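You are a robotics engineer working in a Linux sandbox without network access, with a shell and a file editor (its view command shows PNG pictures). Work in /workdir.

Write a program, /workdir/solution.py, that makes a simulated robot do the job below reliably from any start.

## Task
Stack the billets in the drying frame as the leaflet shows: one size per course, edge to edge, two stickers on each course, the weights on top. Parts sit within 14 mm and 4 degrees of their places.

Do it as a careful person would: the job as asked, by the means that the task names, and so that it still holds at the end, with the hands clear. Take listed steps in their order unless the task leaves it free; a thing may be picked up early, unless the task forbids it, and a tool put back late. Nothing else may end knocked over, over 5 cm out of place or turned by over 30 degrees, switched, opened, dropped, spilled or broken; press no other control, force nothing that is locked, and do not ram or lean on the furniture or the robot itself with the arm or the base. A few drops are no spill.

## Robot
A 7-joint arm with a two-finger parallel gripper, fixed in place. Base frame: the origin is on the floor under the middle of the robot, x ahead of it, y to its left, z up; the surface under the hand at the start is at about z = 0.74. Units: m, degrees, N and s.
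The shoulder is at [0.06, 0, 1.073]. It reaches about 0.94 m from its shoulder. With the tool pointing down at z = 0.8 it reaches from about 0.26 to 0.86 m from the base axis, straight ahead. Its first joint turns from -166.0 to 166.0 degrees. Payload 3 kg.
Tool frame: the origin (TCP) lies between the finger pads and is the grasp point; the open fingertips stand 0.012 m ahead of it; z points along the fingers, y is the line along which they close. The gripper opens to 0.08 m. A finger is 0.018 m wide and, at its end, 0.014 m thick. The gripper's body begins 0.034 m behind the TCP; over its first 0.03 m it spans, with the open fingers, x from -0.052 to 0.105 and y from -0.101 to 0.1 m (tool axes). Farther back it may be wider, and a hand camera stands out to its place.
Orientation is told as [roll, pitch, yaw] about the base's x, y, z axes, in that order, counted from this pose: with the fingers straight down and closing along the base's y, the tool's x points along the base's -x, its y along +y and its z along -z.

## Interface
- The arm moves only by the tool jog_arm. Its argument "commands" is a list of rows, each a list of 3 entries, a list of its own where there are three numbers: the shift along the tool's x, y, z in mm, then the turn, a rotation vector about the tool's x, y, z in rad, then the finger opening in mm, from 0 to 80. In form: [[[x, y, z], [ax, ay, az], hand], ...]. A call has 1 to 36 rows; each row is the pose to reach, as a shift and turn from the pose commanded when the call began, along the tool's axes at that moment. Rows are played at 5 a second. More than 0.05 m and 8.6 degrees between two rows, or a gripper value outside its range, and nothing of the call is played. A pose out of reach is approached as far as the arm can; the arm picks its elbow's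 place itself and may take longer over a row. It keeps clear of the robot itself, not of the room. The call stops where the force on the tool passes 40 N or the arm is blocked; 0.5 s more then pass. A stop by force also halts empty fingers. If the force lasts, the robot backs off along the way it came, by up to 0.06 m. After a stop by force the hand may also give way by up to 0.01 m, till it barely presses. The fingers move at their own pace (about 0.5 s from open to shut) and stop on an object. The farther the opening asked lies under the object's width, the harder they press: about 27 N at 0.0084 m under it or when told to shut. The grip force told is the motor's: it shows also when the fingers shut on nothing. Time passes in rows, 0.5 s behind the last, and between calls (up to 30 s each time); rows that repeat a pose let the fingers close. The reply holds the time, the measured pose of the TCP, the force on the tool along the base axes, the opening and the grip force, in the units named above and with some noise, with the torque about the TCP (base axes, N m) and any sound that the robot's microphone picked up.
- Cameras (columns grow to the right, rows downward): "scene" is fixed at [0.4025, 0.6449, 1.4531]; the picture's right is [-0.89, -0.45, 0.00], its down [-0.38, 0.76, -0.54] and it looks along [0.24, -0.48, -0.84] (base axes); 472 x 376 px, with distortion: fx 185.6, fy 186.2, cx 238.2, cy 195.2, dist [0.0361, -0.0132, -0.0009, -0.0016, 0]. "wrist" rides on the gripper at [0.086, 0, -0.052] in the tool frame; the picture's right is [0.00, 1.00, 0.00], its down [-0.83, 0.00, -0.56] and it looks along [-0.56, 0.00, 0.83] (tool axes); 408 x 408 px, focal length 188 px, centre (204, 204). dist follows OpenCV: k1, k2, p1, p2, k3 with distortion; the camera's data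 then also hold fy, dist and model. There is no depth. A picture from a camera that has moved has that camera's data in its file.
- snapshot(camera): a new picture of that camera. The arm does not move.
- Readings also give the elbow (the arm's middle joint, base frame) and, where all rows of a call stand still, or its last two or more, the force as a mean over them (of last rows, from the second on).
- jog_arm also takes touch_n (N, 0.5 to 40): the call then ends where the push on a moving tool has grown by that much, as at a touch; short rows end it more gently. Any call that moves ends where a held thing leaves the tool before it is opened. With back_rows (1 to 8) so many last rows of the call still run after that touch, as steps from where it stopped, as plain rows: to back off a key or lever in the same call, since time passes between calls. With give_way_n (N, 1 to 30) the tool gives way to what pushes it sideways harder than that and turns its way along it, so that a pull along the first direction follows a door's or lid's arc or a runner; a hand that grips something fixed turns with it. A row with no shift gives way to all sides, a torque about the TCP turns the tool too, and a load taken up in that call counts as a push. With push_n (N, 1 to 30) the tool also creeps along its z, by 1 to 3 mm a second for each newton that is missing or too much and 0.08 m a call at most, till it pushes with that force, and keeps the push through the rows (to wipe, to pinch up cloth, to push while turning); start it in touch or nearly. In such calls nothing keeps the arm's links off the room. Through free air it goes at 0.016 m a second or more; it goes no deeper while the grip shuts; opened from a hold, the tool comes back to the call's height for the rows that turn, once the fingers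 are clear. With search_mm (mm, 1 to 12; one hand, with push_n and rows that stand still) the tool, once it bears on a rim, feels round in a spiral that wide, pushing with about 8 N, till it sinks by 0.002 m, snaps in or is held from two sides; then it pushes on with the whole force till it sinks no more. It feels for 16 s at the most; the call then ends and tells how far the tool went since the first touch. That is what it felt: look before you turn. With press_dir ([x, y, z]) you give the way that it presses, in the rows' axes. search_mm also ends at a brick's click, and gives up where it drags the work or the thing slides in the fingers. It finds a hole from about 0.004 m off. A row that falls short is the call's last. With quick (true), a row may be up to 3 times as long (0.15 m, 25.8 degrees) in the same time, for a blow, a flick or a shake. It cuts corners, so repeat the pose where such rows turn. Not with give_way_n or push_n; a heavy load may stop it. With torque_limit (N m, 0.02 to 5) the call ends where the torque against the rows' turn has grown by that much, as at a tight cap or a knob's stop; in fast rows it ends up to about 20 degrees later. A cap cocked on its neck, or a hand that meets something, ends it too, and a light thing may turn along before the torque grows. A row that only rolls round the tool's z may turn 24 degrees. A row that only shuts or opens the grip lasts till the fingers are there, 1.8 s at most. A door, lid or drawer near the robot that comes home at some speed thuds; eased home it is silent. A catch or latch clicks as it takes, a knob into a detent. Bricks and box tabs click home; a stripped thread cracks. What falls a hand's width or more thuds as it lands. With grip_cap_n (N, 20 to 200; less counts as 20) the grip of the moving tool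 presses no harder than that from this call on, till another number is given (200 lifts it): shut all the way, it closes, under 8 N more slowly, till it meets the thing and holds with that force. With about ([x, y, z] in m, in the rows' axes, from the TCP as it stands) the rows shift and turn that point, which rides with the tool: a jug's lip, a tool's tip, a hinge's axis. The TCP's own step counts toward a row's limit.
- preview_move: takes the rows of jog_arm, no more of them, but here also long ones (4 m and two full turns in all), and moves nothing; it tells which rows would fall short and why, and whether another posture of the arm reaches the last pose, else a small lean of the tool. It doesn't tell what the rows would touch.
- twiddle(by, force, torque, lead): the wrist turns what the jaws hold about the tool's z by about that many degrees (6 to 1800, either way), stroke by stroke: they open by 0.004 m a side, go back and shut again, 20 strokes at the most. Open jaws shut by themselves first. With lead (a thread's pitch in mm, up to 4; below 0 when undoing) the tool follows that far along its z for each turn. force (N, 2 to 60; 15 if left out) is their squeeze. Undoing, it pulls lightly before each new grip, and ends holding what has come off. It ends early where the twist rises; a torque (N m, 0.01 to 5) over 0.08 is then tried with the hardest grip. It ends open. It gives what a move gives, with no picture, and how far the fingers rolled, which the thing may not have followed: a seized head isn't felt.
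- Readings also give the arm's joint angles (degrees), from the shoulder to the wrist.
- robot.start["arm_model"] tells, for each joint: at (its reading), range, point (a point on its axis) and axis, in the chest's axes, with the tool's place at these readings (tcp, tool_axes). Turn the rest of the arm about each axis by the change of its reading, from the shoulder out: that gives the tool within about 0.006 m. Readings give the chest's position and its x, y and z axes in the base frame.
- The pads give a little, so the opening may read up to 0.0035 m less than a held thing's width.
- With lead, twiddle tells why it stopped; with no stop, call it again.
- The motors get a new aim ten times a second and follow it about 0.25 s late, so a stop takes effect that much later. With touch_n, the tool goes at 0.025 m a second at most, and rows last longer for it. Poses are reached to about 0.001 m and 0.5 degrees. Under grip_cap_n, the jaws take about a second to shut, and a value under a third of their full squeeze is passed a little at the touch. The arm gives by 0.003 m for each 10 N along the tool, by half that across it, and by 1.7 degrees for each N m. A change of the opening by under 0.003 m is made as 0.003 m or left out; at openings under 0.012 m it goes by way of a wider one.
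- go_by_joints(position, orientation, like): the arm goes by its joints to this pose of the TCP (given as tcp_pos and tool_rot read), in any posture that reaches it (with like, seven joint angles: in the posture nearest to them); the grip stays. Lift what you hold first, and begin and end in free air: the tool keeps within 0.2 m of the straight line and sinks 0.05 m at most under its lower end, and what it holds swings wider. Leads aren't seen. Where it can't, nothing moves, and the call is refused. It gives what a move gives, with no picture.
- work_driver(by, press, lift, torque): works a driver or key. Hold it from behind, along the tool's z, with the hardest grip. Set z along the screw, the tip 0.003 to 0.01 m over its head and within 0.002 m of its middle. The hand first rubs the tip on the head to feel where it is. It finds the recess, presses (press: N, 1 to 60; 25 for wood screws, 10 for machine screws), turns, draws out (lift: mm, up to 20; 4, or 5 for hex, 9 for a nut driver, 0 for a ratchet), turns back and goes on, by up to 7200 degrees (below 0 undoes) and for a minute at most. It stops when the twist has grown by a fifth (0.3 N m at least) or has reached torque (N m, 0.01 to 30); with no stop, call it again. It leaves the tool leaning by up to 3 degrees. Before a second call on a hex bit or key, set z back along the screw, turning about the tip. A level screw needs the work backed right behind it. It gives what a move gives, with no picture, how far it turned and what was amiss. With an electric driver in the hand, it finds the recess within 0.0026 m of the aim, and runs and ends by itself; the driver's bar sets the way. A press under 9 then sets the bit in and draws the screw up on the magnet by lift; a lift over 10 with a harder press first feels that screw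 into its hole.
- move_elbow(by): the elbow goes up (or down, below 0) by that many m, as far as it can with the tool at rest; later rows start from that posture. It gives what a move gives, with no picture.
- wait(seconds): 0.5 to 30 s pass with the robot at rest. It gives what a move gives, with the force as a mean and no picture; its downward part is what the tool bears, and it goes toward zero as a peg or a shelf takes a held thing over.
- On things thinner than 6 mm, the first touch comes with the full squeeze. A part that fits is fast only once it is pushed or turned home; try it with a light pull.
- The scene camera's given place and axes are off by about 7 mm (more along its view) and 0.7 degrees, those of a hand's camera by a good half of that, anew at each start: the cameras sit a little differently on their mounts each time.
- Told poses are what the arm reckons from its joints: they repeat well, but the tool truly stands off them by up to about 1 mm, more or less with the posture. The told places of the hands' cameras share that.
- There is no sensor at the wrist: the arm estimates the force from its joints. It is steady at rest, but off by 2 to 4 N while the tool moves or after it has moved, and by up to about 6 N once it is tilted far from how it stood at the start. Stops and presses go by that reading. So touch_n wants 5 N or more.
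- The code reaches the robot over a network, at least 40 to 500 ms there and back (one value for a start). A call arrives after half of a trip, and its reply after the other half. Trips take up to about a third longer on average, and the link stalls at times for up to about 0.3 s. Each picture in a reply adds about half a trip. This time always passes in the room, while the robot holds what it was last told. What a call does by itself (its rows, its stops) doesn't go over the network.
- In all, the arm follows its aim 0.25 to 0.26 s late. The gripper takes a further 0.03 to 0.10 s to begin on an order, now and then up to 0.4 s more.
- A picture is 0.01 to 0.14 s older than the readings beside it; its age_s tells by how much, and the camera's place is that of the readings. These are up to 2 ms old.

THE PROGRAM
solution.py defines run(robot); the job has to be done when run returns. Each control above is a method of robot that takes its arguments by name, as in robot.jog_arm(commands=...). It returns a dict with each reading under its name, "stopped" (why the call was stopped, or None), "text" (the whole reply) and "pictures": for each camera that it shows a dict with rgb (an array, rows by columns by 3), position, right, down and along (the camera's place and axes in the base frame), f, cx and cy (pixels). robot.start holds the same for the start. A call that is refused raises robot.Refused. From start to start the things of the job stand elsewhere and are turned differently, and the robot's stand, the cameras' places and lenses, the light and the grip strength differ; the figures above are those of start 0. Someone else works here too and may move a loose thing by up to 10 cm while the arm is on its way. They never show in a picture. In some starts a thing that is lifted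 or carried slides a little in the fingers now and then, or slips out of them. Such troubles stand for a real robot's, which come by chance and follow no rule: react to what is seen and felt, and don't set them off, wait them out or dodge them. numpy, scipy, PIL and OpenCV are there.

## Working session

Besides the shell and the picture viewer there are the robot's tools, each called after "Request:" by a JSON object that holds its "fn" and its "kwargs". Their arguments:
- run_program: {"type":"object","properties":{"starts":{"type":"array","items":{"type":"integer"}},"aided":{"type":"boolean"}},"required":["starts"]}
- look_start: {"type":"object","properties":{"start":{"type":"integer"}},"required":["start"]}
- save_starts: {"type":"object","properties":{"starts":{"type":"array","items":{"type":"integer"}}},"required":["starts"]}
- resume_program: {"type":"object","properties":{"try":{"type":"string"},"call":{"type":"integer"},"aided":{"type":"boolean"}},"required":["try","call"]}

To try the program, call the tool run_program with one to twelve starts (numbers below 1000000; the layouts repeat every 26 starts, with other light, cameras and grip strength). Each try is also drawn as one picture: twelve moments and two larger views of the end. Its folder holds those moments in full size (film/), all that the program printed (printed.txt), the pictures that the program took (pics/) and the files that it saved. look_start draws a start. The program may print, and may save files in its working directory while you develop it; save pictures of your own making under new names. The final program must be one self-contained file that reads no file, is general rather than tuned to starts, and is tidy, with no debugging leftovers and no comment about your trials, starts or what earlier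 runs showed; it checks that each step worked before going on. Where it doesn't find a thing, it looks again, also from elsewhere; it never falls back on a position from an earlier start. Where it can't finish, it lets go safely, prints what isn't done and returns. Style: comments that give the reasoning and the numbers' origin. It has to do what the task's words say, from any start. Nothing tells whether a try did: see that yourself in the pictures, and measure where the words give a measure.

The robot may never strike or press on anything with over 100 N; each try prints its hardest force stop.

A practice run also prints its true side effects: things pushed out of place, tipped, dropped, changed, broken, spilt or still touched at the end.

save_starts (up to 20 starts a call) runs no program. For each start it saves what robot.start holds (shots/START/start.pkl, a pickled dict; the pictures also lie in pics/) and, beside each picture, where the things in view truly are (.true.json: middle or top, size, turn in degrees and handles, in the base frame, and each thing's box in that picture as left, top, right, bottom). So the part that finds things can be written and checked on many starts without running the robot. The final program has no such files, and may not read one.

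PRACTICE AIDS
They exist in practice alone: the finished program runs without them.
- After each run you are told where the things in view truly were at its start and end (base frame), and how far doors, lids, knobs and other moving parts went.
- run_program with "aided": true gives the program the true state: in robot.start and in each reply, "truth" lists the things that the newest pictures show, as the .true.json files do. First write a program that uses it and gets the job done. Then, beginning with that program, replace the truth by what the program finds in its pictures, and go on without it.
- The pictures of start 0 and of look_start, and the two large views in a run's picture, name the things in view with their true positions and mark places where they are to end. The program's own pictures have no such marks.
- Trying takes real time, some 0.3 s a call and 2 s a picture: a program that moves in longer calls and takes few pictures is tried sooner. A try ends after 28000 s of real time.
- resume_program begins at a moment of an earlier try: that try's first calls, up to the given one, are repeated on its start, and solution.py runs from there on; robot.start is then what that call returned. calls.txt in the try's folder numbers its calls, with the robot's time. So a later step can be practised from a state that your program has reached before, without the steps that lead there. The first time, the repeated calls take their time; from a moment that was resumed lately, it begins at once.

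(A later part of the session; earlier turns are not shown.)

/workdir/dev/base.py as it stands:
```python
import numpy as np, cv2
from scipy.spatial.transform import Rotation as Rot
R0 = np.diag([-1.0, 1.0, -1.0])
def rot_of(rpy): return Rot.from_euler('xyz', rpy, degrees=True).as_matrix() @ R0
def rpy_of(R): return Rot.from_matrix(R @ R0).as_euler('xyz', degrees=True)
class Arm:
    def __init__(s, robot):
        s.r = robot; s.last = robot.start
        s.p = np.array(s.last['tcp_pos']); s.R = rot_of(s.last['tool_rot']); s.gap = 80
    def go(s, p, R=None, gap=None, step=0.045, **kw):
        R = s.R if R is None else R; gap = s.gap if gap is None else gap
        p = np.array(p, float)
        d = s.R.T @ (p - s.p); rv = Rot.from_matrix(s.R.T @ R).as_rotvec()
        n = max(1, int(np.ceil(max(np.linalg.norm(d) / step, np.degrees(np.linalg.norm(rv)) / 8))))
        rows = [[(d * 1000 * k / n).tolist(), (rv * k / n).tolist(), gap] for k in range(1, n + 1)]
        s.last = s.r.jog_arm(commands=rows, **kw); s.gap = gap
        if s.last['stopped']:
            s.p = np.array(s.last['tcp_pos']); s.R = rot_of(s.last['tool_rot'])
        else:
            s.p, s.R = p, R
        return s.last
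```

View /workdir/v/a.png

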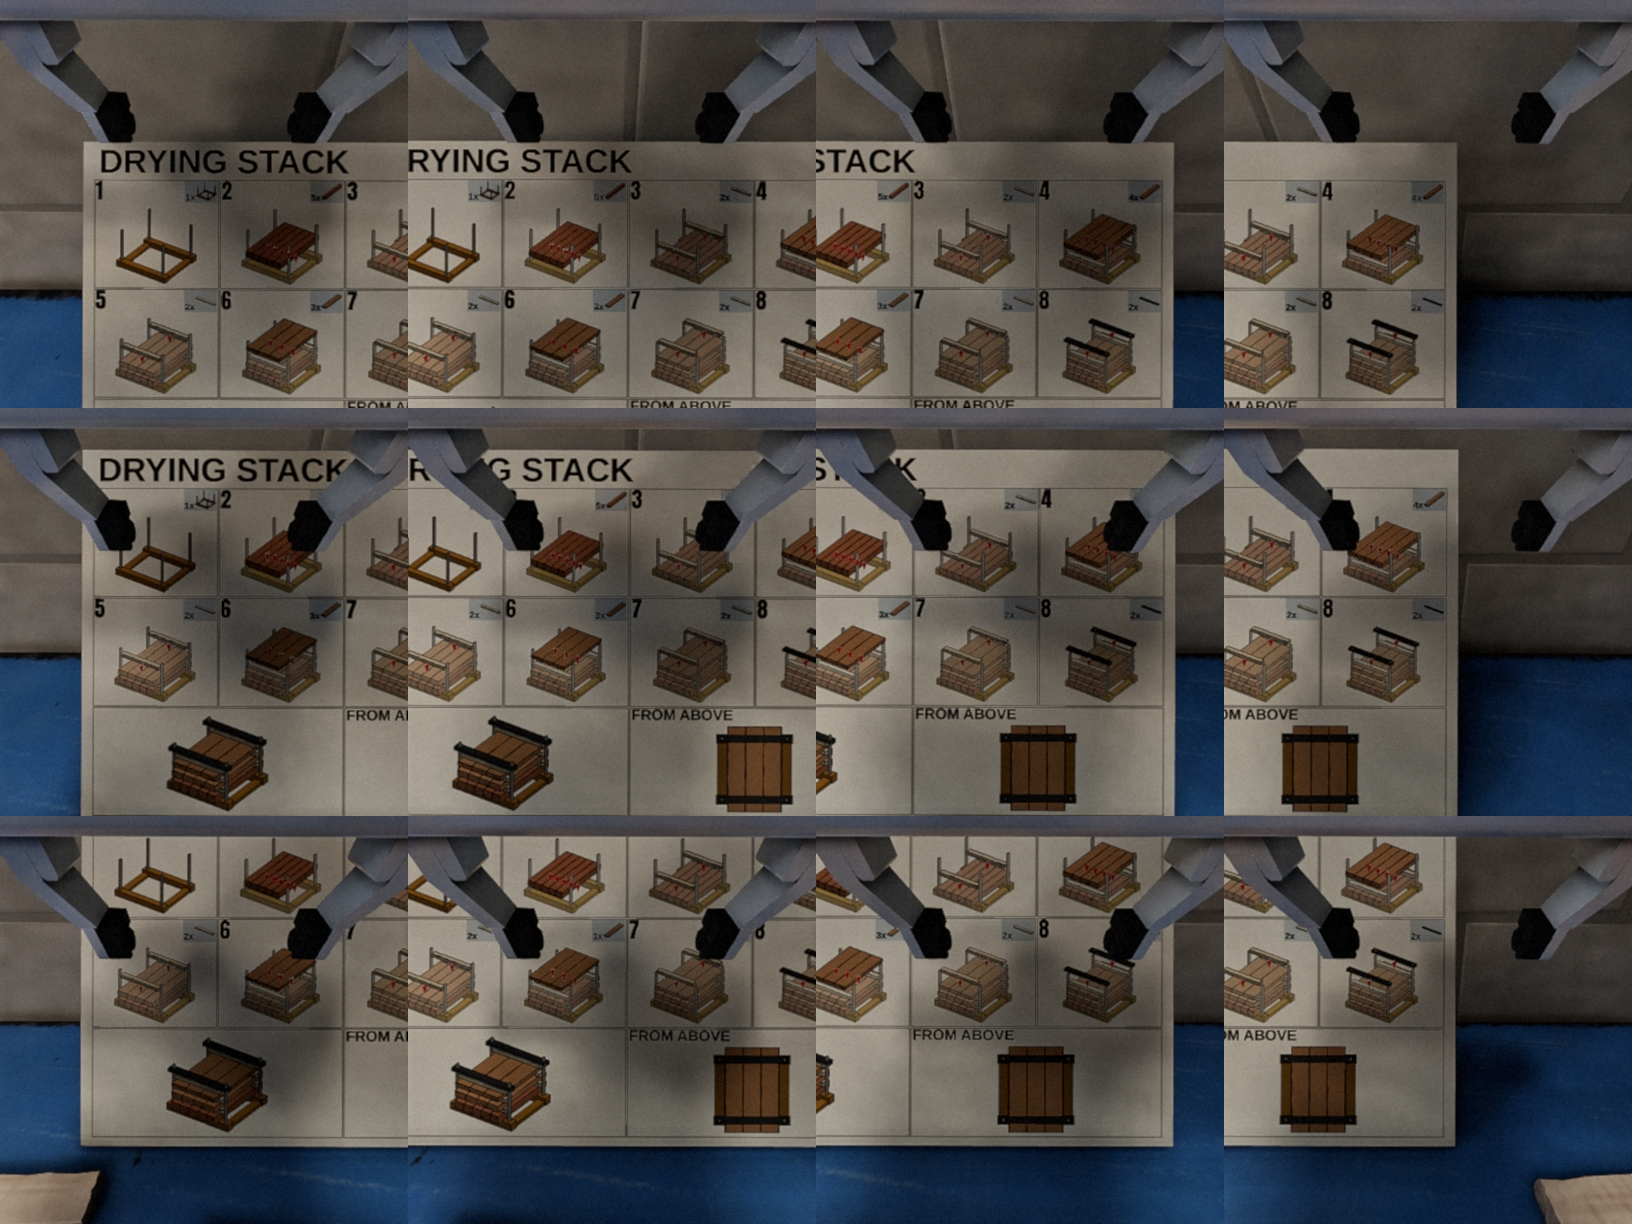

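View /workdir/v/b.png

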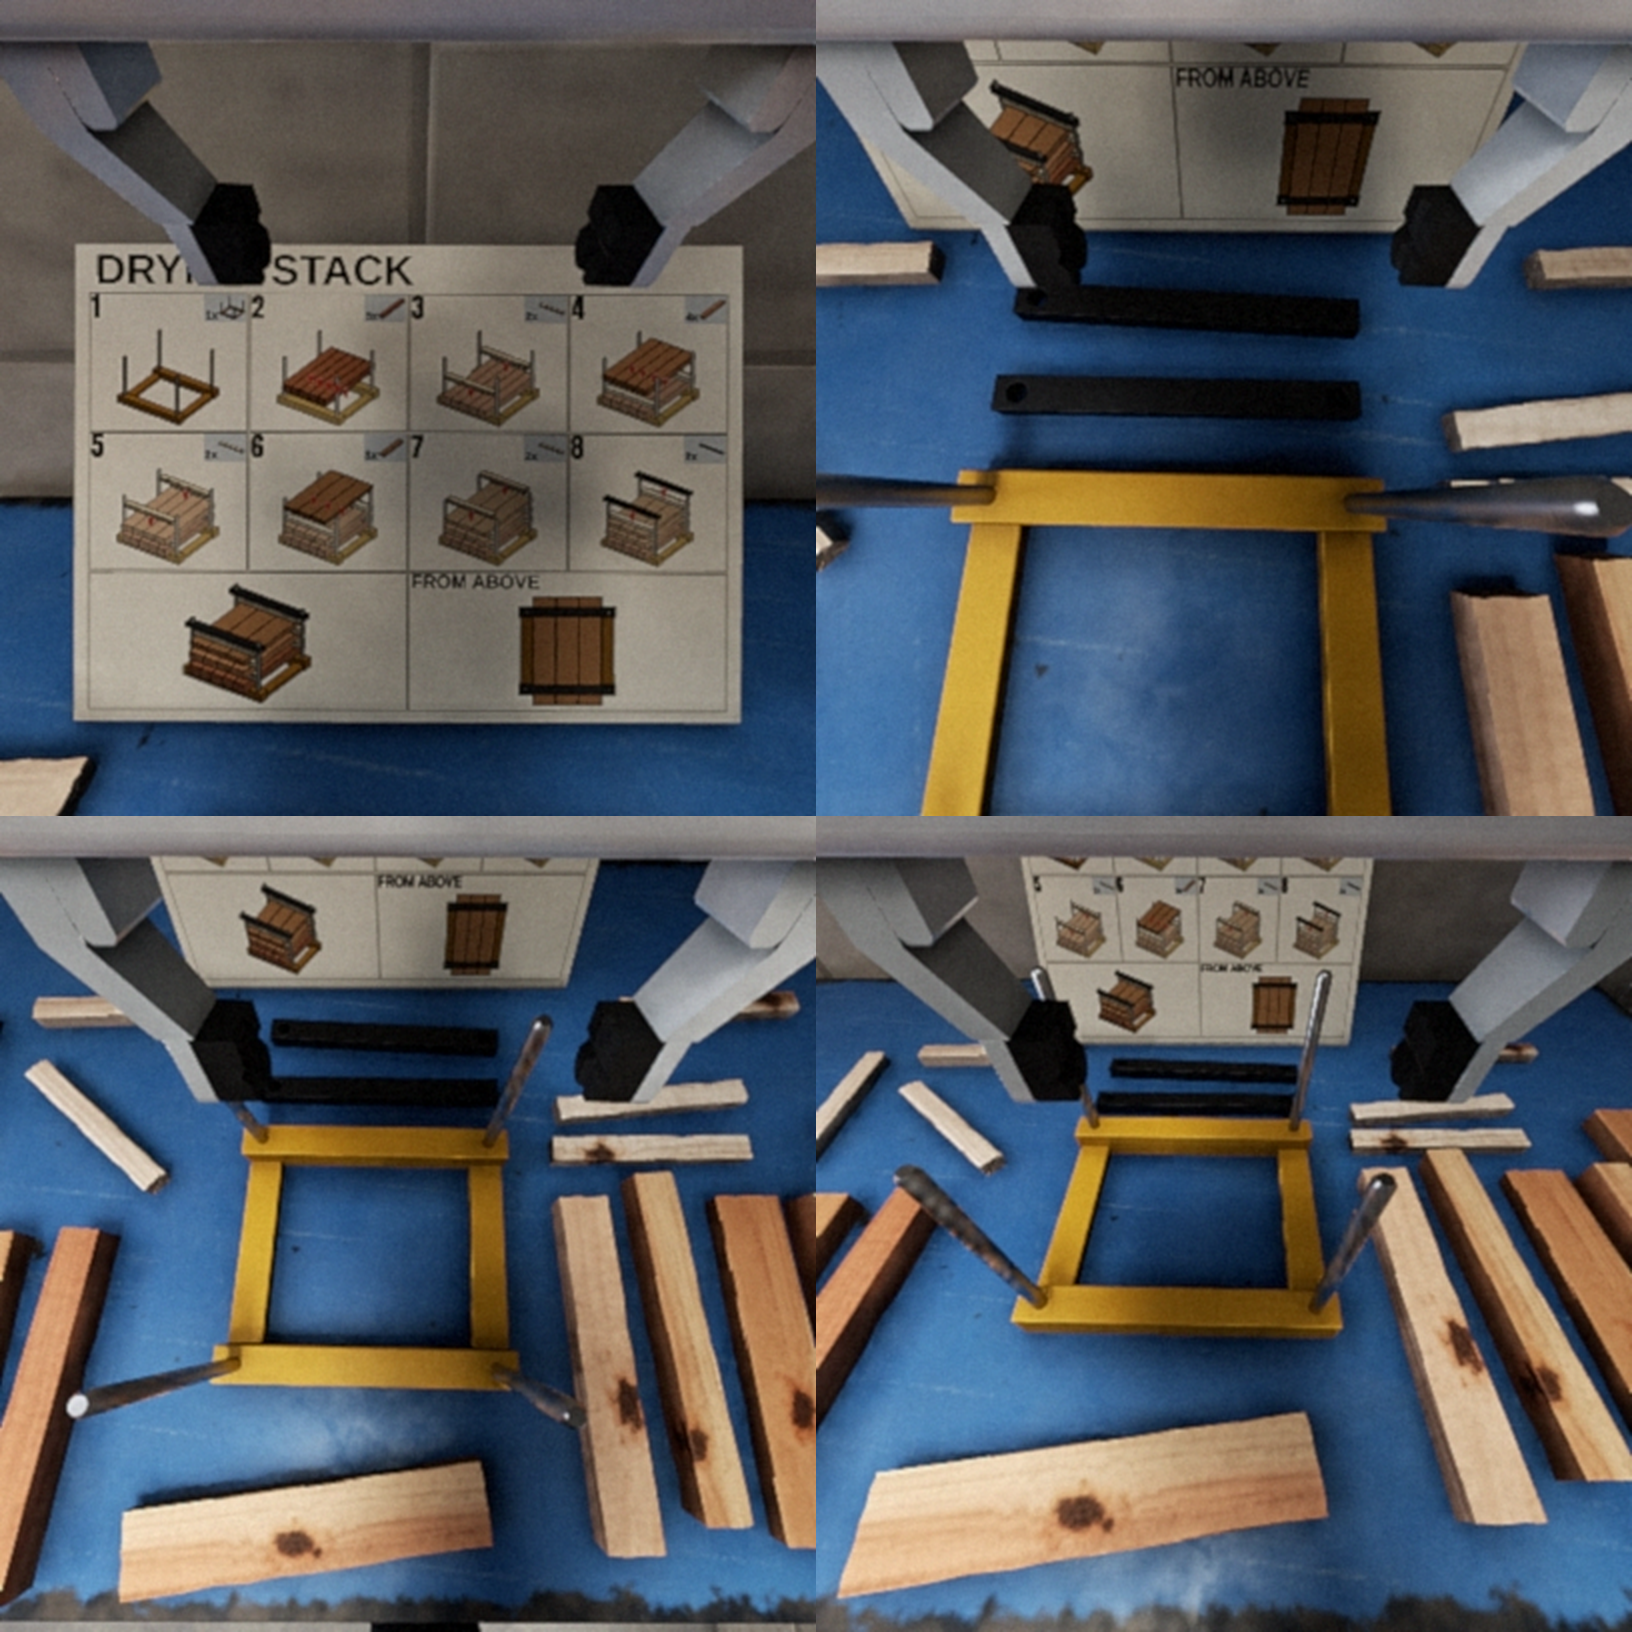

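```bash
cd /workdir; grep -v -E "^(chest|\[\]|moment|finger_gap|gripper_f|elbow)" runs/003_start0/printed.txt | cut -c1-250 | sed -n 74,92p; python3 -c "
from PIL import Image
import glob, numpy as np
f=sorted(glob.glob('runs/003_start0/pics/*wrist.png'))[1:]
def crop(k,box,s):
    a=Image.open(f[k]).rotate(180).crop(box); a=np.array(a).astype(float); a=np.clip(a*1.7,0,255).astype('uint8'); a=Image.fromarray(a); return a.resize((a.width*s,a.height*s),Image.LANCZOS)
W=Image.new('RGB',(1500,1100))
W.paste(crop(9,(150,210,290,320),5),(0,0))
W.paste(crop(11,(160,215,290,325),5),(720,0))
W.paste(crop(1,(90,180,350,290),5),(0,550))
W.save('v/a.png')
"
```

```text
clock: 31.0
tcp_pos: [0.8488, -0.1319, 0.9017]
tool_rot: [0.1, -25.8, 0.2]
wrist_force: [-0.9, 0.4, 0.4]
joint angles: [-13.8, 46.0, 5.0, 84.1, 3.3, 24.7, -14.0]
joints allow a turn about the tool's z of: [160.0, -230.0]
clock: 33.5
tcp_pos: [0.7885, 0.0171, 1.0283]
tool_rot: [-0.1, -25.9, 0.1]
wrist_force: [-0.7, -1.5, -0.5]
joint angles: [0.5, 22.9, 0.9, 102.7, -2.0, 28.6, 2.7]
joints allow a turn about the tool's z of: [150.0, -240.0]
clock: 36.7
tcp_pos: [0.6892, 0.0234, 0.9208]
tool_rot: [-0.3, 20.0, -0.1]
wrist_force: [1.8, 1.8, -0.4]
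joint angles: [0.7, 35.3, 1.6, 87.4, -0.4, 77.3, 2.4]
joints allow a turn about the tool's z of: [130.0, -230.0]
clock: 39.0
```

View /workdir/v/a.png

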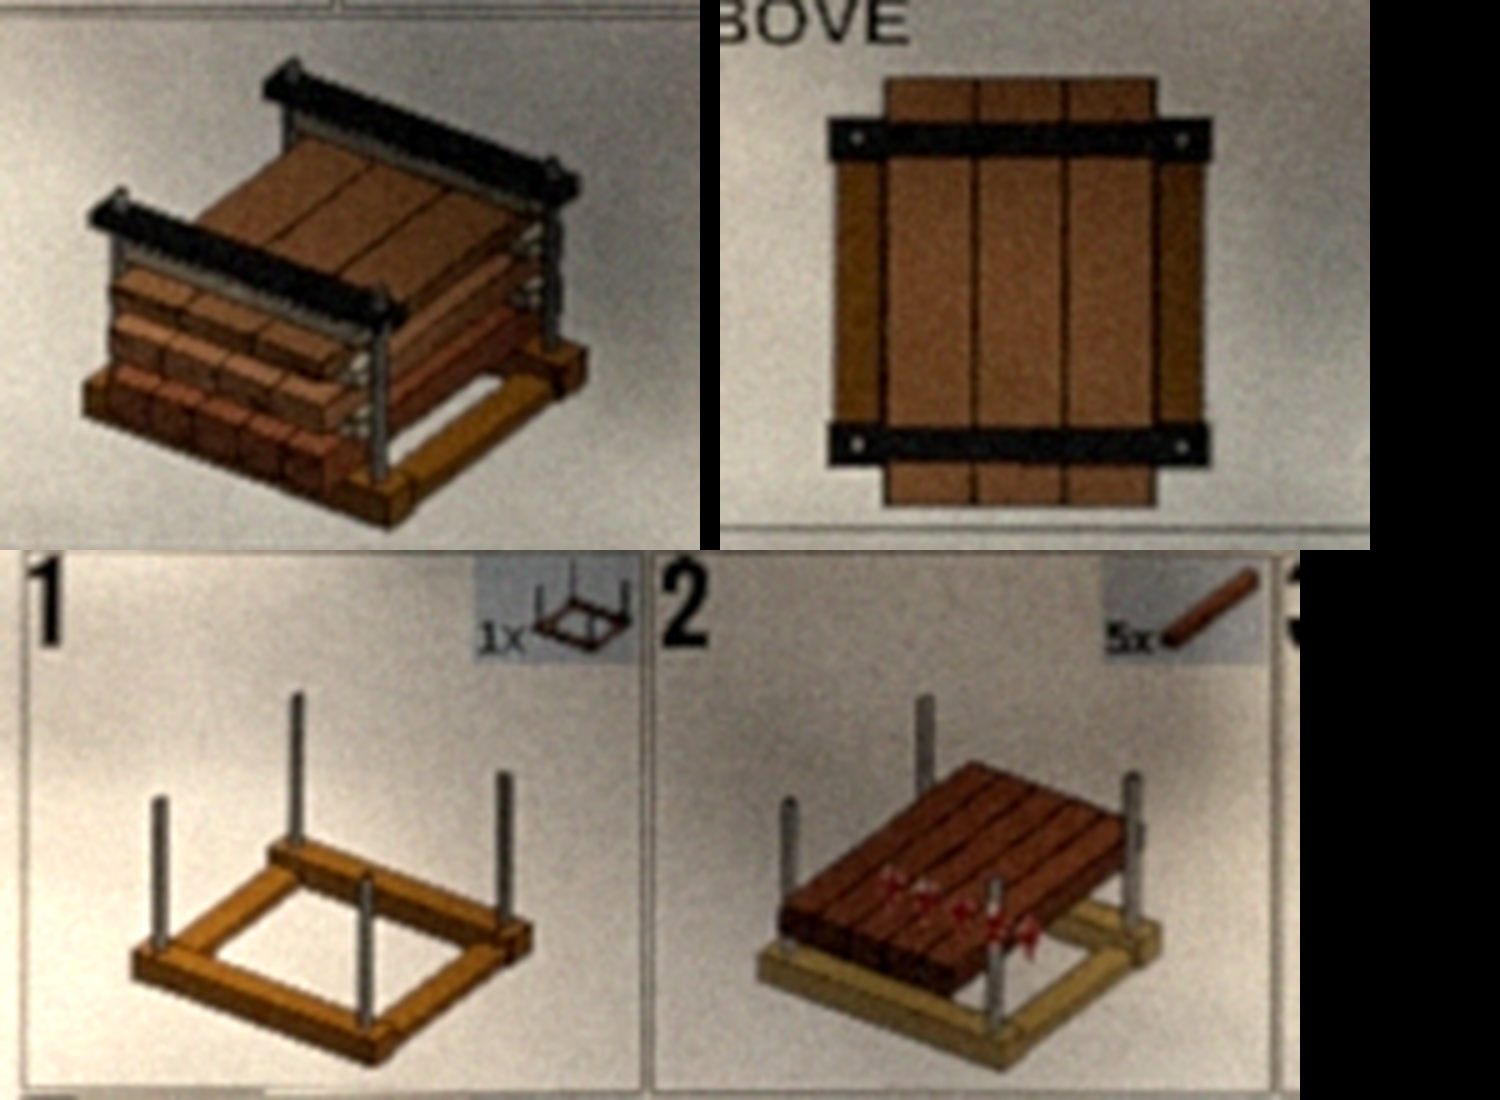

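View /workdir/runs/003_start0/film.png

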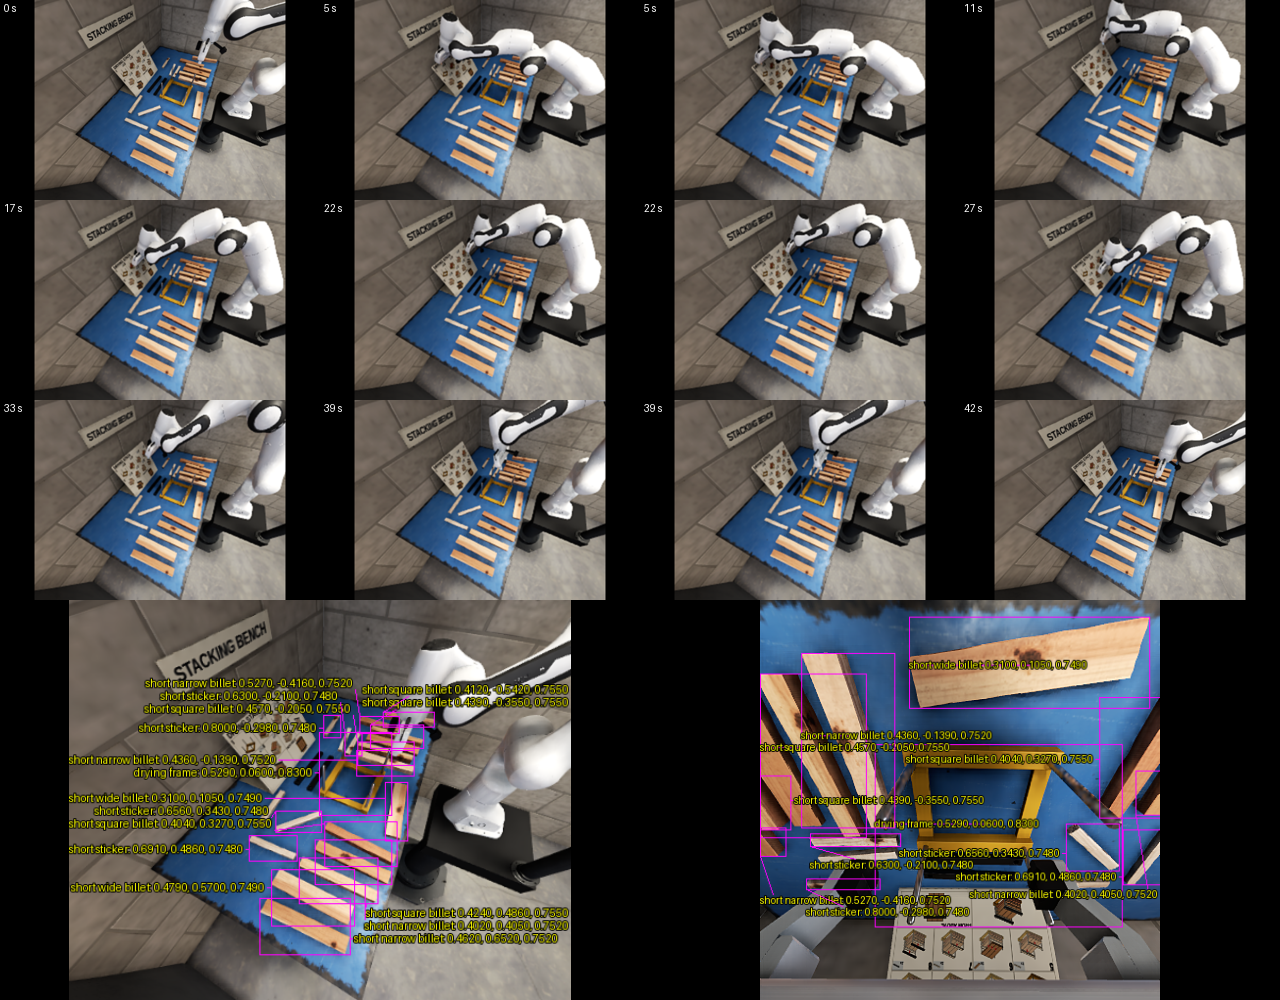

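```bash
cd /workdir; cat dev/base.py > solution.py; cat >> solution.py <<'EOF'
def run(robot):
    a = Arm(robot)
    c = robot.start['pictures']['scene']
    al, rt, dn = c['along'], c['right'], c['down']
    def go(p, R, gap):
        r = a.go(p, R, gap); a.p = np.array(r['tcp_pos']) if 'short' in r['text'] else a.p
        r = robot.wait(seconds=0.5)
        r = robot.snapshot(camera='scene'); print(r['tcp_pos'], r['tool_rot'], r['joint angles'], r['finger_gap'])
    p = c['position'] + al * 0.27 + dn * 0.05
    a.go([0.45, 0.3, 1.15])
    # tool z along picture's down, looked at from the tool's y, then x
    def frame(z, x):
        return np.c_[x, np.cross(z, x), z]
    for ang in (0, 45, 90):
        t = np.radians(ang)
        R = frame(dn, rt * np.cos(t) + al * np.sin(t))
        pr = robot.preview_move(commands=[[(a.R.T @ (p - a.p) * 1000).tolist(), Rot.from_matrix(a.R.T @ R).as_rotvec().tolist(), 80]])
        print(pr['text'])
        go(p, R, 80)
    go(p, R, 0)
    go(p, R, 38)
    for ang in (0, -45, -90):
        t = np.radians(ang)
        R = frame(dn, rt * np.cos(t) + al * np.sin(t))
        go(p, R, 80)
    go(p, R, 38)
EOF
```

```text
(no output)
```

Request:
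{"fn": "run_program", "kwargs": {"starts": [4]}}

```text
start 4: the program crashed; ended at 9 s after 5 calls; force stops 0; side effects: none; picture: runs/004_start4/film.png
truly, at the start (base frame, m): drying frame middle [0.316, 0.39, 0.83], turned 45.0 degrees; short square billet middle [0.085, 0.575, 0.755], turned -44.0 degrees; short square billet middle [-0.009, 0.673, 0.755], turned -46.0 degrees; short square billet middle [0.489, 0.208, 0.755], turned -45.0 degrees; short square billet middle [0.612, 0.076, 0.755], turned -48.0 degrees; short square billet middle [0.712, -0.03, 0.755], turned 136.0 degrees; short sticker middle [0.27, 0.661, 0.748], turned 46.0 degrees; short sticker middle [0.595, 0.366, 0.748], turned 46.0 degrees; short narrow billet middle [0.035, 0.618, 0.752], turned -42.0 degrees; short narrow billet middle [-0.091, 0.8, 0.752], turned 137.0 degrees; short narrow billet middle [0.43, 0.236, 0.752], turned -43.0 degrees; short narrow billet middle [0.72, 0.089, 0.752], turned -47.0 degrees; short sticker middle [0.186, 0.834, 0.748], turned -135.0 degrees; short sticker middle [0.689, 0.36, 0.748], turned 45.0 degrees; short wide billet middle [0.144, 0.509, 0.749], turned -37.0 degrees; short wide billet middle [-0.055, 0.727, 0.749], turned -44.0 degrees
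truly, at the end (base frame, m): drying frame middle [0.316, 0.39, 0.83], turned 45.0 degrees; short square billet middle [0.085, 0.575, 0.755], turned -44.0 degrees; short square billet middle [-0.009, 0.673, 0.755], turned -46.0 degrees; short square billet middle [0.489, 0.208, 0.755], turned -45.0 degrees; short square billet middle [0.612, 0.076, 0.755], turned -48.0 degrees; short square billet middle [0.712, -0.03, 0.755], turned 136.0 degrees; short sticker middle [0.27, 0.661, 0.748], turned 46.0 degrees; short sticker middle [0.595, 0.366, 0.748], turned 46.0 degrees; short narrow billet middle [0.035, 0.618, 0.752], turned -42.0 degrees; short narrow billet middle [-0.091, 0.8, 0.752], turned 137.0 degrees; short narrow billet middle [0.43, 0.236, 0.752], turned -43.0 degrees; short narrow billet middle [0.72, 0.089, 0.752], turned -47.0 degrees; short sticker middle [0.186, 0.834, 0.748], turned -135.0 degrees; short sticker middle [0.689, 0.36, 0.748], turned 45.0 degrees; short wide billet middle [0.144, 0.509, 0.749], turned -37.0 degrees; short wide billet middle [-0.055, 0.727, 0.749], turned -44.0 degrees
every row is in reach
Traceback (most recent call last):
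  File "solution.py", line 40, in run
    go(p, R, 80)
    ~~^^^^^^^^^^
  File "solution.py", line 29, in go
    r = robot.snapshot(camera='scene'); print(r['tcp_pos'], r['tool_rot'], r['joint angles'], r['finger_gap'])
                                              ~^^^^^^^^^^^
KeyError: 'tcp_pos'
```

```bash
cd /workdir; sed -i "s/r = robot.snapshot(camera='scene'); print(/q = robot.snapshot(camera='scene'); print(q['text'], /" solution.py
```

```text
(no output)
```

Request:
{"fn": "run_program", "kwargs": {"starts": [4], "aided": true}}

```text
start 4: the program ran to its end; ended at 36 s after 31 calls; force stops 0; side effects: none; picture: runs/005_start4/film.png
truly, at the start (base frame, m): drying frame middle [0.316, 0.39, 0.83], turned 45.0 degrees; short square billet middle [0.085, 0.575, 0.755], turned -44.0 degrees; short square billet middle [-0.009, 0.673, 0.755], turned -46.0 degrees; short square billet middle [0.489, 0.208, 0.755], turned -45.0 degrees; short square billet middle [0.612, 0.076, 0.755], turned -48.0 degrees; short square billet middle [0.712, -0.03, 0.755], turned 136.0 degrees; short sticker middle [0.27, 0.661, 0.748], turned 46.0 degrees; short sticker middle [0.595, 0.366, 0.748], turned 46.0 degrees; short narrow billet middle [0.035, 0.618, 0.752], turned -42.0 degrees; short narrow billet middle [-0.091, 0.8, 0.752], turned 137.0 degrees; short narrow billet middle [0.43, 0.236, 0.752], turned -43.0 degrees; short narrow billet middle [0.72, 0.089, 0.752], turned -47.0 degrees; short sticker middle [0.186, 0.834, 0.748], turned -135.0 degrees; short sticker middle [0.689, 0.36, 0.748], turned 45.0 degrees; short wide billet middle [0.144, 0.509, 0.749], turned -37.0 degrees; short wide billet middle [-0.055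, 0.727, 0.749], turned -44.0 degrees
truly, at the end (base frame, m): drying frame middle [0.316, 0.39, 0.83], turned 45.0 degrees; short square billet middle [0.085, 0.575, 0.755], turned -44.0 degrees; short square billet middle [-0.009, 0.673, 0.755], turned -46.0 degrees; short square billet middle [0.489, 0.208, 0.755], turned -45.0 degrees; short square billet middle [0.612, 0.076, 0.755], turned -48.0 degrees; short square billet middle [0.712, -0.03, 0.755], turned 136.0 degrees; short sticker middle [0.27, 0.661, 0.748], turned 46.0 degrees; short sticker middle [0.595, 0.366, 0.748], turned 46.0 degrees; short narrow billet middle [0.035, 0.618, 0.752], turned -42.0 degrees; short narrow billet middle [-0.091, 0.8, 0.752], turned 137.0 degrees; short narrow billet middle [0.43, 0.236, 0.752], turned -43.0 degrees; short narrow billet middle [0.72, 0.089, 0.752], turned -47.0 degrees; short sticker middle [0.186, 0.834, 0.748], turned -135.0 degrees; short sticker middle [0.689, 0.36, 0.748], turned 45.0 degrees; short wide billet middle [0.144, 0.509, 0.749], turned -37.0 degrees; short wide billet middle [-0.055, 0.727, 0.749], turned -44.0 degrees
every row is in reach
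taken [0.3904, 0.4867, 1.1796] [76.4, 0.0, -35.2] [-19.0, -40.8, 71.6, 131.1, 143.1, 24.1, -18.8] 0.08
every row is in reach
taken [0.3908, 0.4868, 1.1795] [71.2, -43.5, -22.0] [-20.1, -43.1, 72.2, 131.5, 142.3, 25.4, -61.2] 0.08
every row is in reach
taken [0.3904, 0.4869, 1.1796] [-0.1, -76.4, 55.0] [-19.8, -42.7, 72.0, 131.5, 142.3, 25.3, -106.6] 0.08
taken [0.3904, 0.4869, 1.1796] [-0.1, -76.4, 55.0] [-19.8, -42.7, 72.0, 131.5, 142.3, 25.3, -106.6] 0.0
taken [0.3904, 0.4869, 1.1796] [-0.1, -76.4, 55.0] [-19.8, -42.7, 72.0, 131.5, 142.3, 25.3, -106.6] 0.0379
taken [0.3907, 0.4866, 1.1794] [76.4, -0.1, -34.8] [-7.2, -23.6, 62.5, 127.6, 154.5, 15.6, -45.5] 0.0796
taken [0.3909, 0.4867, 1.1798] [71.1, 43.2, -48.5] [-6.6, -22.9, 61.9, 127.1, 156.1, 14.7, -2.6] 0.0796
taken [0.3909, 0.487, 1.1797] [0.8, 76.4, -124.4] [-6.0, -22.4, 61.4, 127.0, 156.7, 14.5, 41.2] 0.0796
taken [0.3909, 0.487, 1.1797] [0.8, 76.4, -124.5] [-6.0, -22.4, 61.4, 127.0, 156.7, 14.5, 41.2] 0.0379
```

```bash
cd /workdir; cat > dev/hand.py <<'EOF'
import sys; sys.path.insert(0,'dev')
from base import *
import json,glob,re
fs=sorted(glob.glob('runs/005_start4/pics/*scene.png'))[1:]
L=[l for l in open('runs/005_start4/printed.txt') if l.startswith('taken')]
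def proj(c,P):
    Q=(P-np.array(c['position']))@np.c_[c['right'],c['down'],c['along']]
    x=Q[...,0]/Q[...,2];y=Q[...,1]/Q[...,2];k1,k2,p1,p2,_=c['dist'];r=x*x+y*y;g=1+k1*r+k2*r*r
    return (x*g+2*p1*x*y+p2*(r+2*x*x))*c['f']+c['cx']-.5,(y*g+p1*(r+2*y*y)+2*p2*x*y)*c['fy']+c['cy']-.5
out=[]
for k,ax in ((0,0),(5,0),(2,1),(4,1),(3,1),(8,1)):
    m=re.findall(r'\[(.*?)\]',L[k]);p=np.array(eval(m[0]));R=rot_of(eval(m[1]))
    c=json.load(open(fs[k][:-3]+'json'));im=cv2.imread(fs[k])
    S=2.2
    a,z=np.meshgrid(np.arange(-130,130,1/S),np.arange(-190,30,1/S))
    P=p+a[...,None]/1000*R[:,ax]+z[...,None]/1000*R[:,2]
    u,v=proj(c,P);o=cv2.remap(im,u.astype('f4'),v.astype('f4'),cv2.INTER_CUBIC)
    g=o.copy()
    for t in range(-120,130,20):
        cv2.line(g,(int((t+130)*S),0),(int((t+130)*S),999),(0,255,0),1);cv2.putText(o,str(t),(int((t+130)*S)-8,10),0,.3,(0,0,255))
    for t in range(-180,30,20):
        cv2.line(g,(0,int((t+190)*S)),(999,int((t+190)*S)),(0,255,0),1);cv2.putText(o,str(t),(0,int((t+190)*S)),0,.3,(0,0,255))
    out.append(cv2.addWeighted(o,.75,g,.25,0))
cv2.imwrite('v/a.png',np.vstack([np.hstack(out[:3]),np.hstack(out[3:])]))
EOF
python3 dev/hand.py
```

```text
(no output)
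```

View /workdir/v/a.png

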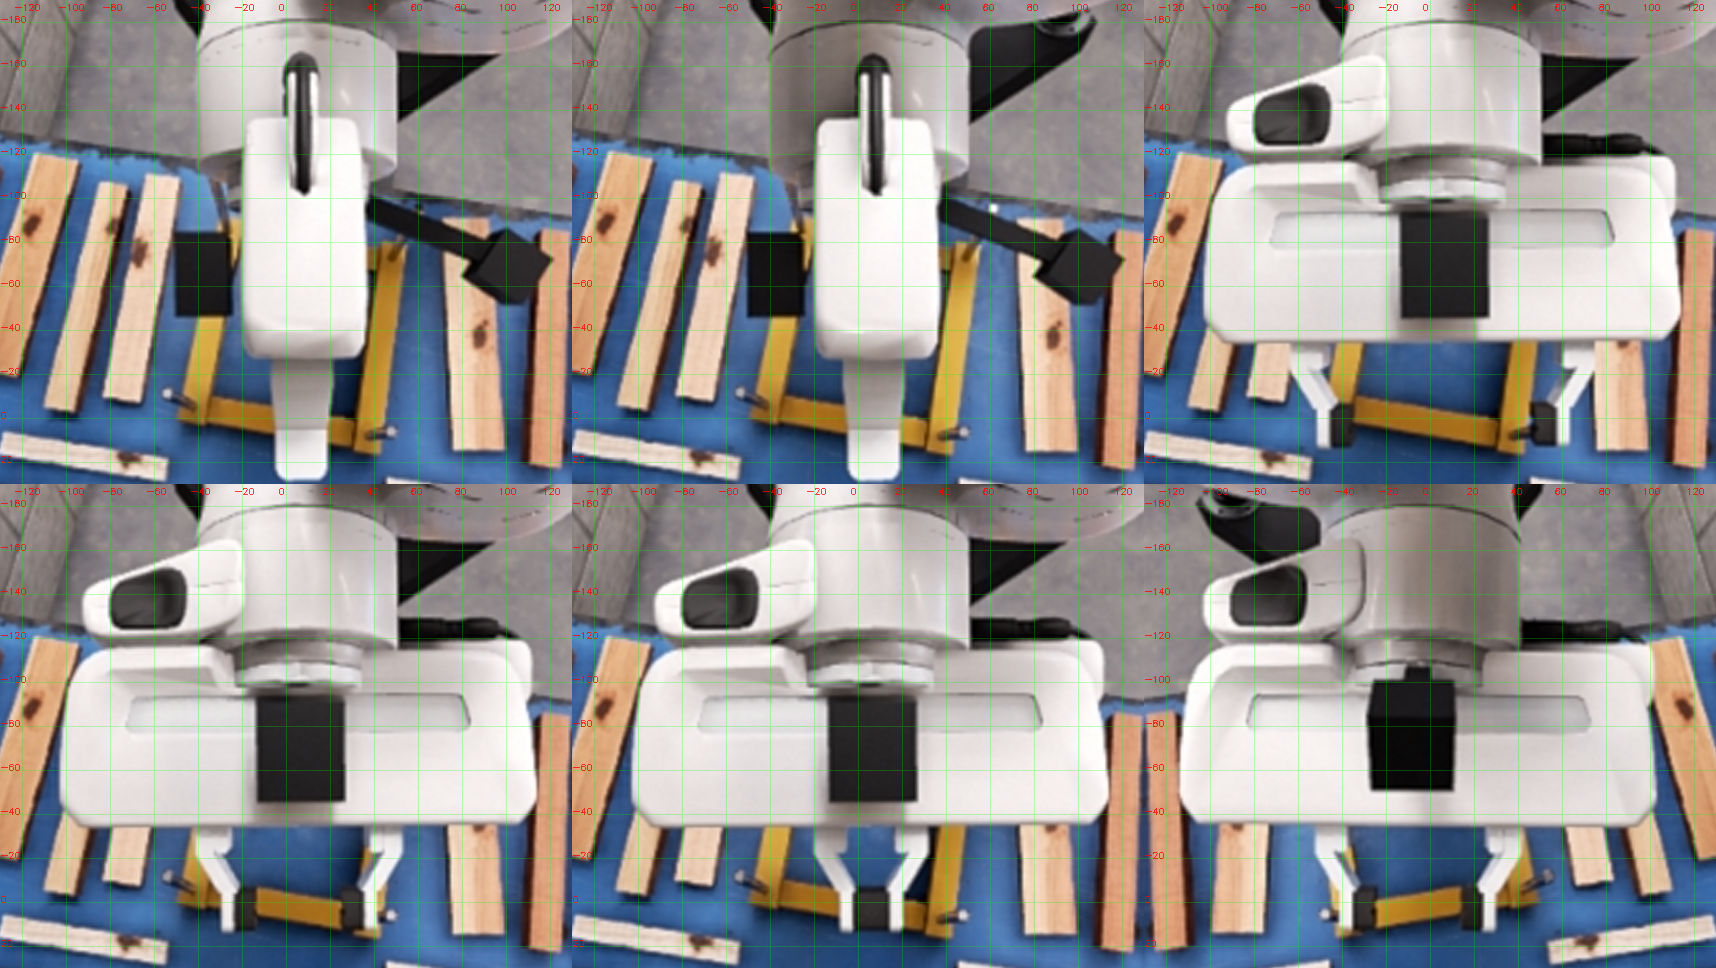

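```bash
cd /workdir; cat > dev/stats.py <<'EOF'
import json,numpy as np
def rect(t):
    a=np.radians(t['yaw']);ex=np.array([np.cos(a),np.sin(a)]);ey=np.array([-ex[1],ex[0]]);c=np.array(t['centre'][:2]);s=t['size']
    return c,ex,ey,s
def dist(P,t):
    c,ex,ey,s=rect(t);d=P-c
    return np.hypot(np.maximum(abs(d@ex)-s[0]/2,0),np.maximum(abs(d@ey)-s[1]/2,0))
for i in range(26):
    T=json.load(open(f'shots/{i}/pics/000_scene.true.json'))['things']
    f=T[0];fa=np.degrees(np.arctan2(f['centre'][1],f['centre'][0]-.06))
    az=[np.degrees(np.arctan2(t['centre'][1],t['centre'][0]-.06))-fa for t in T]
    r=[np.hypot(t['centre'][1],t['centre'][0]-.06) for t in T]
    g=[];gm=[];gf=[]
    for t in T[1:]:
        c,ex,ey,s=rect(t)
        P=np.array([c+sx*ex*s[0]/2+u*ey for sx in(-1,1) for u in np.linspace(-s[1]/2,s[1]/2,29)])
        Pm=np.array([c+sx*ex*s[0]/2+u*ey for sx in(-1,1) for u in (-.009,.009)])
        g.append(min(dist(P,o).min() for o in T if o is not t));gm.append(min(dist(Pm,o).min() for o in T if o is not t));gf.append(dist(P,f).min())
    print(i,'frame az %.0f r %.2f'%(fa,r[0]),'az %.0f %.0f'%(min(az),max(az)),'rmin %.2f'%min(r),'rmax',np.round(sorted(r)[-3:],3),'gap',np.round(np.array(sorted(g)[:1])*1000),'mid',np.round(np.array(sorted(gm)[:4])*1000),'to frame',np.round(np.array(sorted(gf)[:3])*1000))
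EOF
python3 dev/stats.py
```

```text
0 frame az 7 r 0.47 az -64 51 rmin 0.27 rmax [0.766 0.796 0.798] gap [19.] mid [20. 20. 21. 27.] to frame [46. 47. 57.]
1 frame az 6 r 0.43 az -56 50 rmin 0.41 rmax [0.731 0.792 0.819] gap [17.] mid [19. 19. 22. 23.] to frame [29. 35. 40.]
2 frame az 33 r 0.46 az -43 58 rmin 0.45 rmax [0.779 0.806 0.847] gap [20.] mid [28. 28. 32. 32.] to frame [34. 36. 62.]
3 frame az 1 r 0.42 az -57 56 rmin 0.42 rmax [0.71  0.732 0.838] gap [22.] mid [27. 28. 30. 30.] to frame [29. 33. 56.]
4 frame az 57 r 0.47 az -59 44 rmin 0.44 rmax [0.736 0.814 0.843] gap [18.] mid [22. 22. 23. 24.] to frame [27. 41. 48.]
5 frame az -33 r 0.43 az -63 50 rmin 0.40 rmax [0.713 0.749 0.877] gap [16.] mid [20. 23. 24. 27.] to frame [16. 25. 57.]
6 frame az 33 r 0.53 az -44 59 rmin 0.37 rmax [0.773 0.811 0.865] gap [17.] mid [20. 21. 26. 26.] to frame [32. 34. 60.]
7 frame az 6 r 0.41 az -54 50 rmin 0.41 rmax [0.798 0.831 0.861] gap [16.] mid [19. 29. 31. 33.] to frame [ 21.  39. 103.]
8 frame az -5 r 0.43 az -55 63 rmin 0.38 rmax [0.684 0.7   0.7  ] gap [19.] mid [23. 25. 27. 28.] to frame [37. 38. 56.]
9 frame az -32 r 0.47 az -65 49 rmin 0.42 rmax [0.787 0.794 0.805] gap [20.] mid [21. 21. 22. 22.] to frame [20. 40. 61.]
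10 frame az 4 r 0.46 az -62 51 rmin 0.42 rmax [0.715 0.767 0.831] gap [20.] mid [20. 20. 30. 30.] to frame [31. 60. 61.]
11 frame az 10 r 0.44 az -67 50 rmin 0.36 rmax [0.724 0.747 0.75 ] gap [17.] mid [19. 20. 26. 27.] to frame [22. 37. 50.]
12 frame az -44 r 0.47 az -58 58 rmin 0.42 rmax [0.717 0.735 0.76 ] gap [18.] mid [19. 19. 20. 25.] to frame [18. 26. 64.]
13 frame az 46 r 0.43 az -48 52 rmin 0.43 rmax [0.786 0.835 0.85 ] gap [13.] mid [22. 23. 31. 33.] to frame [17. 39. 61.]
14 frame az -0 r 0.52 az -49 50 rmin 0.49 rmax [0.781 0.796 0.803] gap [19.] mid [22. 25. 26. 26.] to frame [21. 46. 55.]
15 frame az 4 r 0.44 az -48 50 rmin 0.40 rmax [0.69  0.793 0.817] gap [16.] mid [24. 25. 26. 26.] to frame [25. 30. 40.]
16 frame az 13 r 0.41 az -64 46 rmin 0.40 rmax [0.715 0.745 0.826] gap [16.] mid [21. 21. 22. 24.] to frame [20. 21. 66.]
17 frame az 12 r 0.45 az -63 48 rmin 0.38 rmax [0.705 0.826 0.863] gap [20.] mid [26. 28. 29. 29.] to frame [23. 40. 47.]
18 frame az -33 r 0.39 az -66 43 rmin 0.39 rmax [0.739 0.745 0.806] gap [21.] mid [25. 25. 26. 31.] to frame [24. 28. 97.]
19 frame az -8 r 0.33 az -49 60 rmin 0.33 rmax [0.717 0.722 0.768] gap [16.] mid [23. 24. 24. 25.] to frame [17. 26. 93.]
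20 frame az 4 r 0.42 az -61 52 rmin 0.42 rmax [0.709 0.738 0.798] gap [15.] mid [21. 22. 22. 23.] to frame [23. 43. 44.]
21 frame az 45 r 0.51 az -50 55 rmin 0.46 rmax [0.746 0.771 0.794] gap [19.] mid [24. 24. 25. 25.] to frame [19. 42. 48.]
22 frame az 45 r 0.46 az -46 49 rmin 0.46 rmax [0.752 0.79  0.813] gap [18.] mid [22. 22. 27. 29.] to frame [25. 27. 36.]
23 frame az -48 r 0.39 az -51 50 rmin 0.39 rmax [0.759 0.791 0.822] gap [20.] mid [25. 25. 27. 28.] to frame [25. 28. 77.]
24 frame az 11 r 0.51 az -59 45 rmin 0.42 rmax [0.776 0.776 0.853] gap [16.] mid [19. 22. 23. 25.] to frame [22. 31. 41.]
25 frame az 54 r 0.40 az -54 43 rmin 0.40 rmax [0.776 0.78  0.804] gap [17.] mid [21. 22. 23. 24.] to frame [ 20.  29. 112.]
```

```bash
cd /workdir; cat dev/base.py > solution.py; cat >> solution.py <<'EOF'
import pickle
def run(robot):
    a = Arm(robot)
    tr = robot.start['truth']
    tr = tr['things'] if isinstance(tr, dict) else tr
    f = [t for t in tr if 'frame' in t['name']][0]
    F = np.array(f['centre']); az = np.degrees(np.arctan2(F[1], F[0] - .06))
    out = []
    def shot(p, R):
        r = a.go(p, R)
        if 'short' in r['text'] or r['stopped']:
            print('!!', r['text']); a.p = np.array(r['tcp_pos']); a.R = rot_of(r['tool_rot'])
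        q = robot.snapshot(camera='wrist')
        out.append(dict(pic=q['pictures']['wrist'], truth=q.get('truth'), rd={k: v for k, v in r.items() if k not in ('pictures', 'truth')}))
    for y in (0, -90, 0, 90, 170, 80):
        if y in (0, 80) and out: a.go([F[0], F[1], 1.0], rot_of([0, 0, az + y])); continue
        shot([F[0], F[1], 1.0], rot_of([0, 0, az + y]))
    a.go([F[0], F[1], 1.0], rot_of([0, 0, az]))
    def polar(rc, d, pitch):
        t = np.radians(az + d); R = rot_of([0, pitch, az + d])
        return np.array([.06 + rc * np.cos(t), rc * np.sin(t), 1.08]) - R @ np.array([0.086, 0, -0.052]), R
    for d in (0, -22, -44, -66): shot(*polar(.36, d, 20))
    for d in np.linspace(-64, 64, 9): shot(*polar(.57, d, 12))
    for d in (66, 44, 22): shot(*polar(.36, d, 20))
    pickle.dump(out, open('survey.pkl', 'wb'))
    print(sorted({t['name'] for o in out for t in (o['truth']['things'] if isinstance(o['truth'], dict) else o['truth'])}))
EOF
```

```text
(no output)
```

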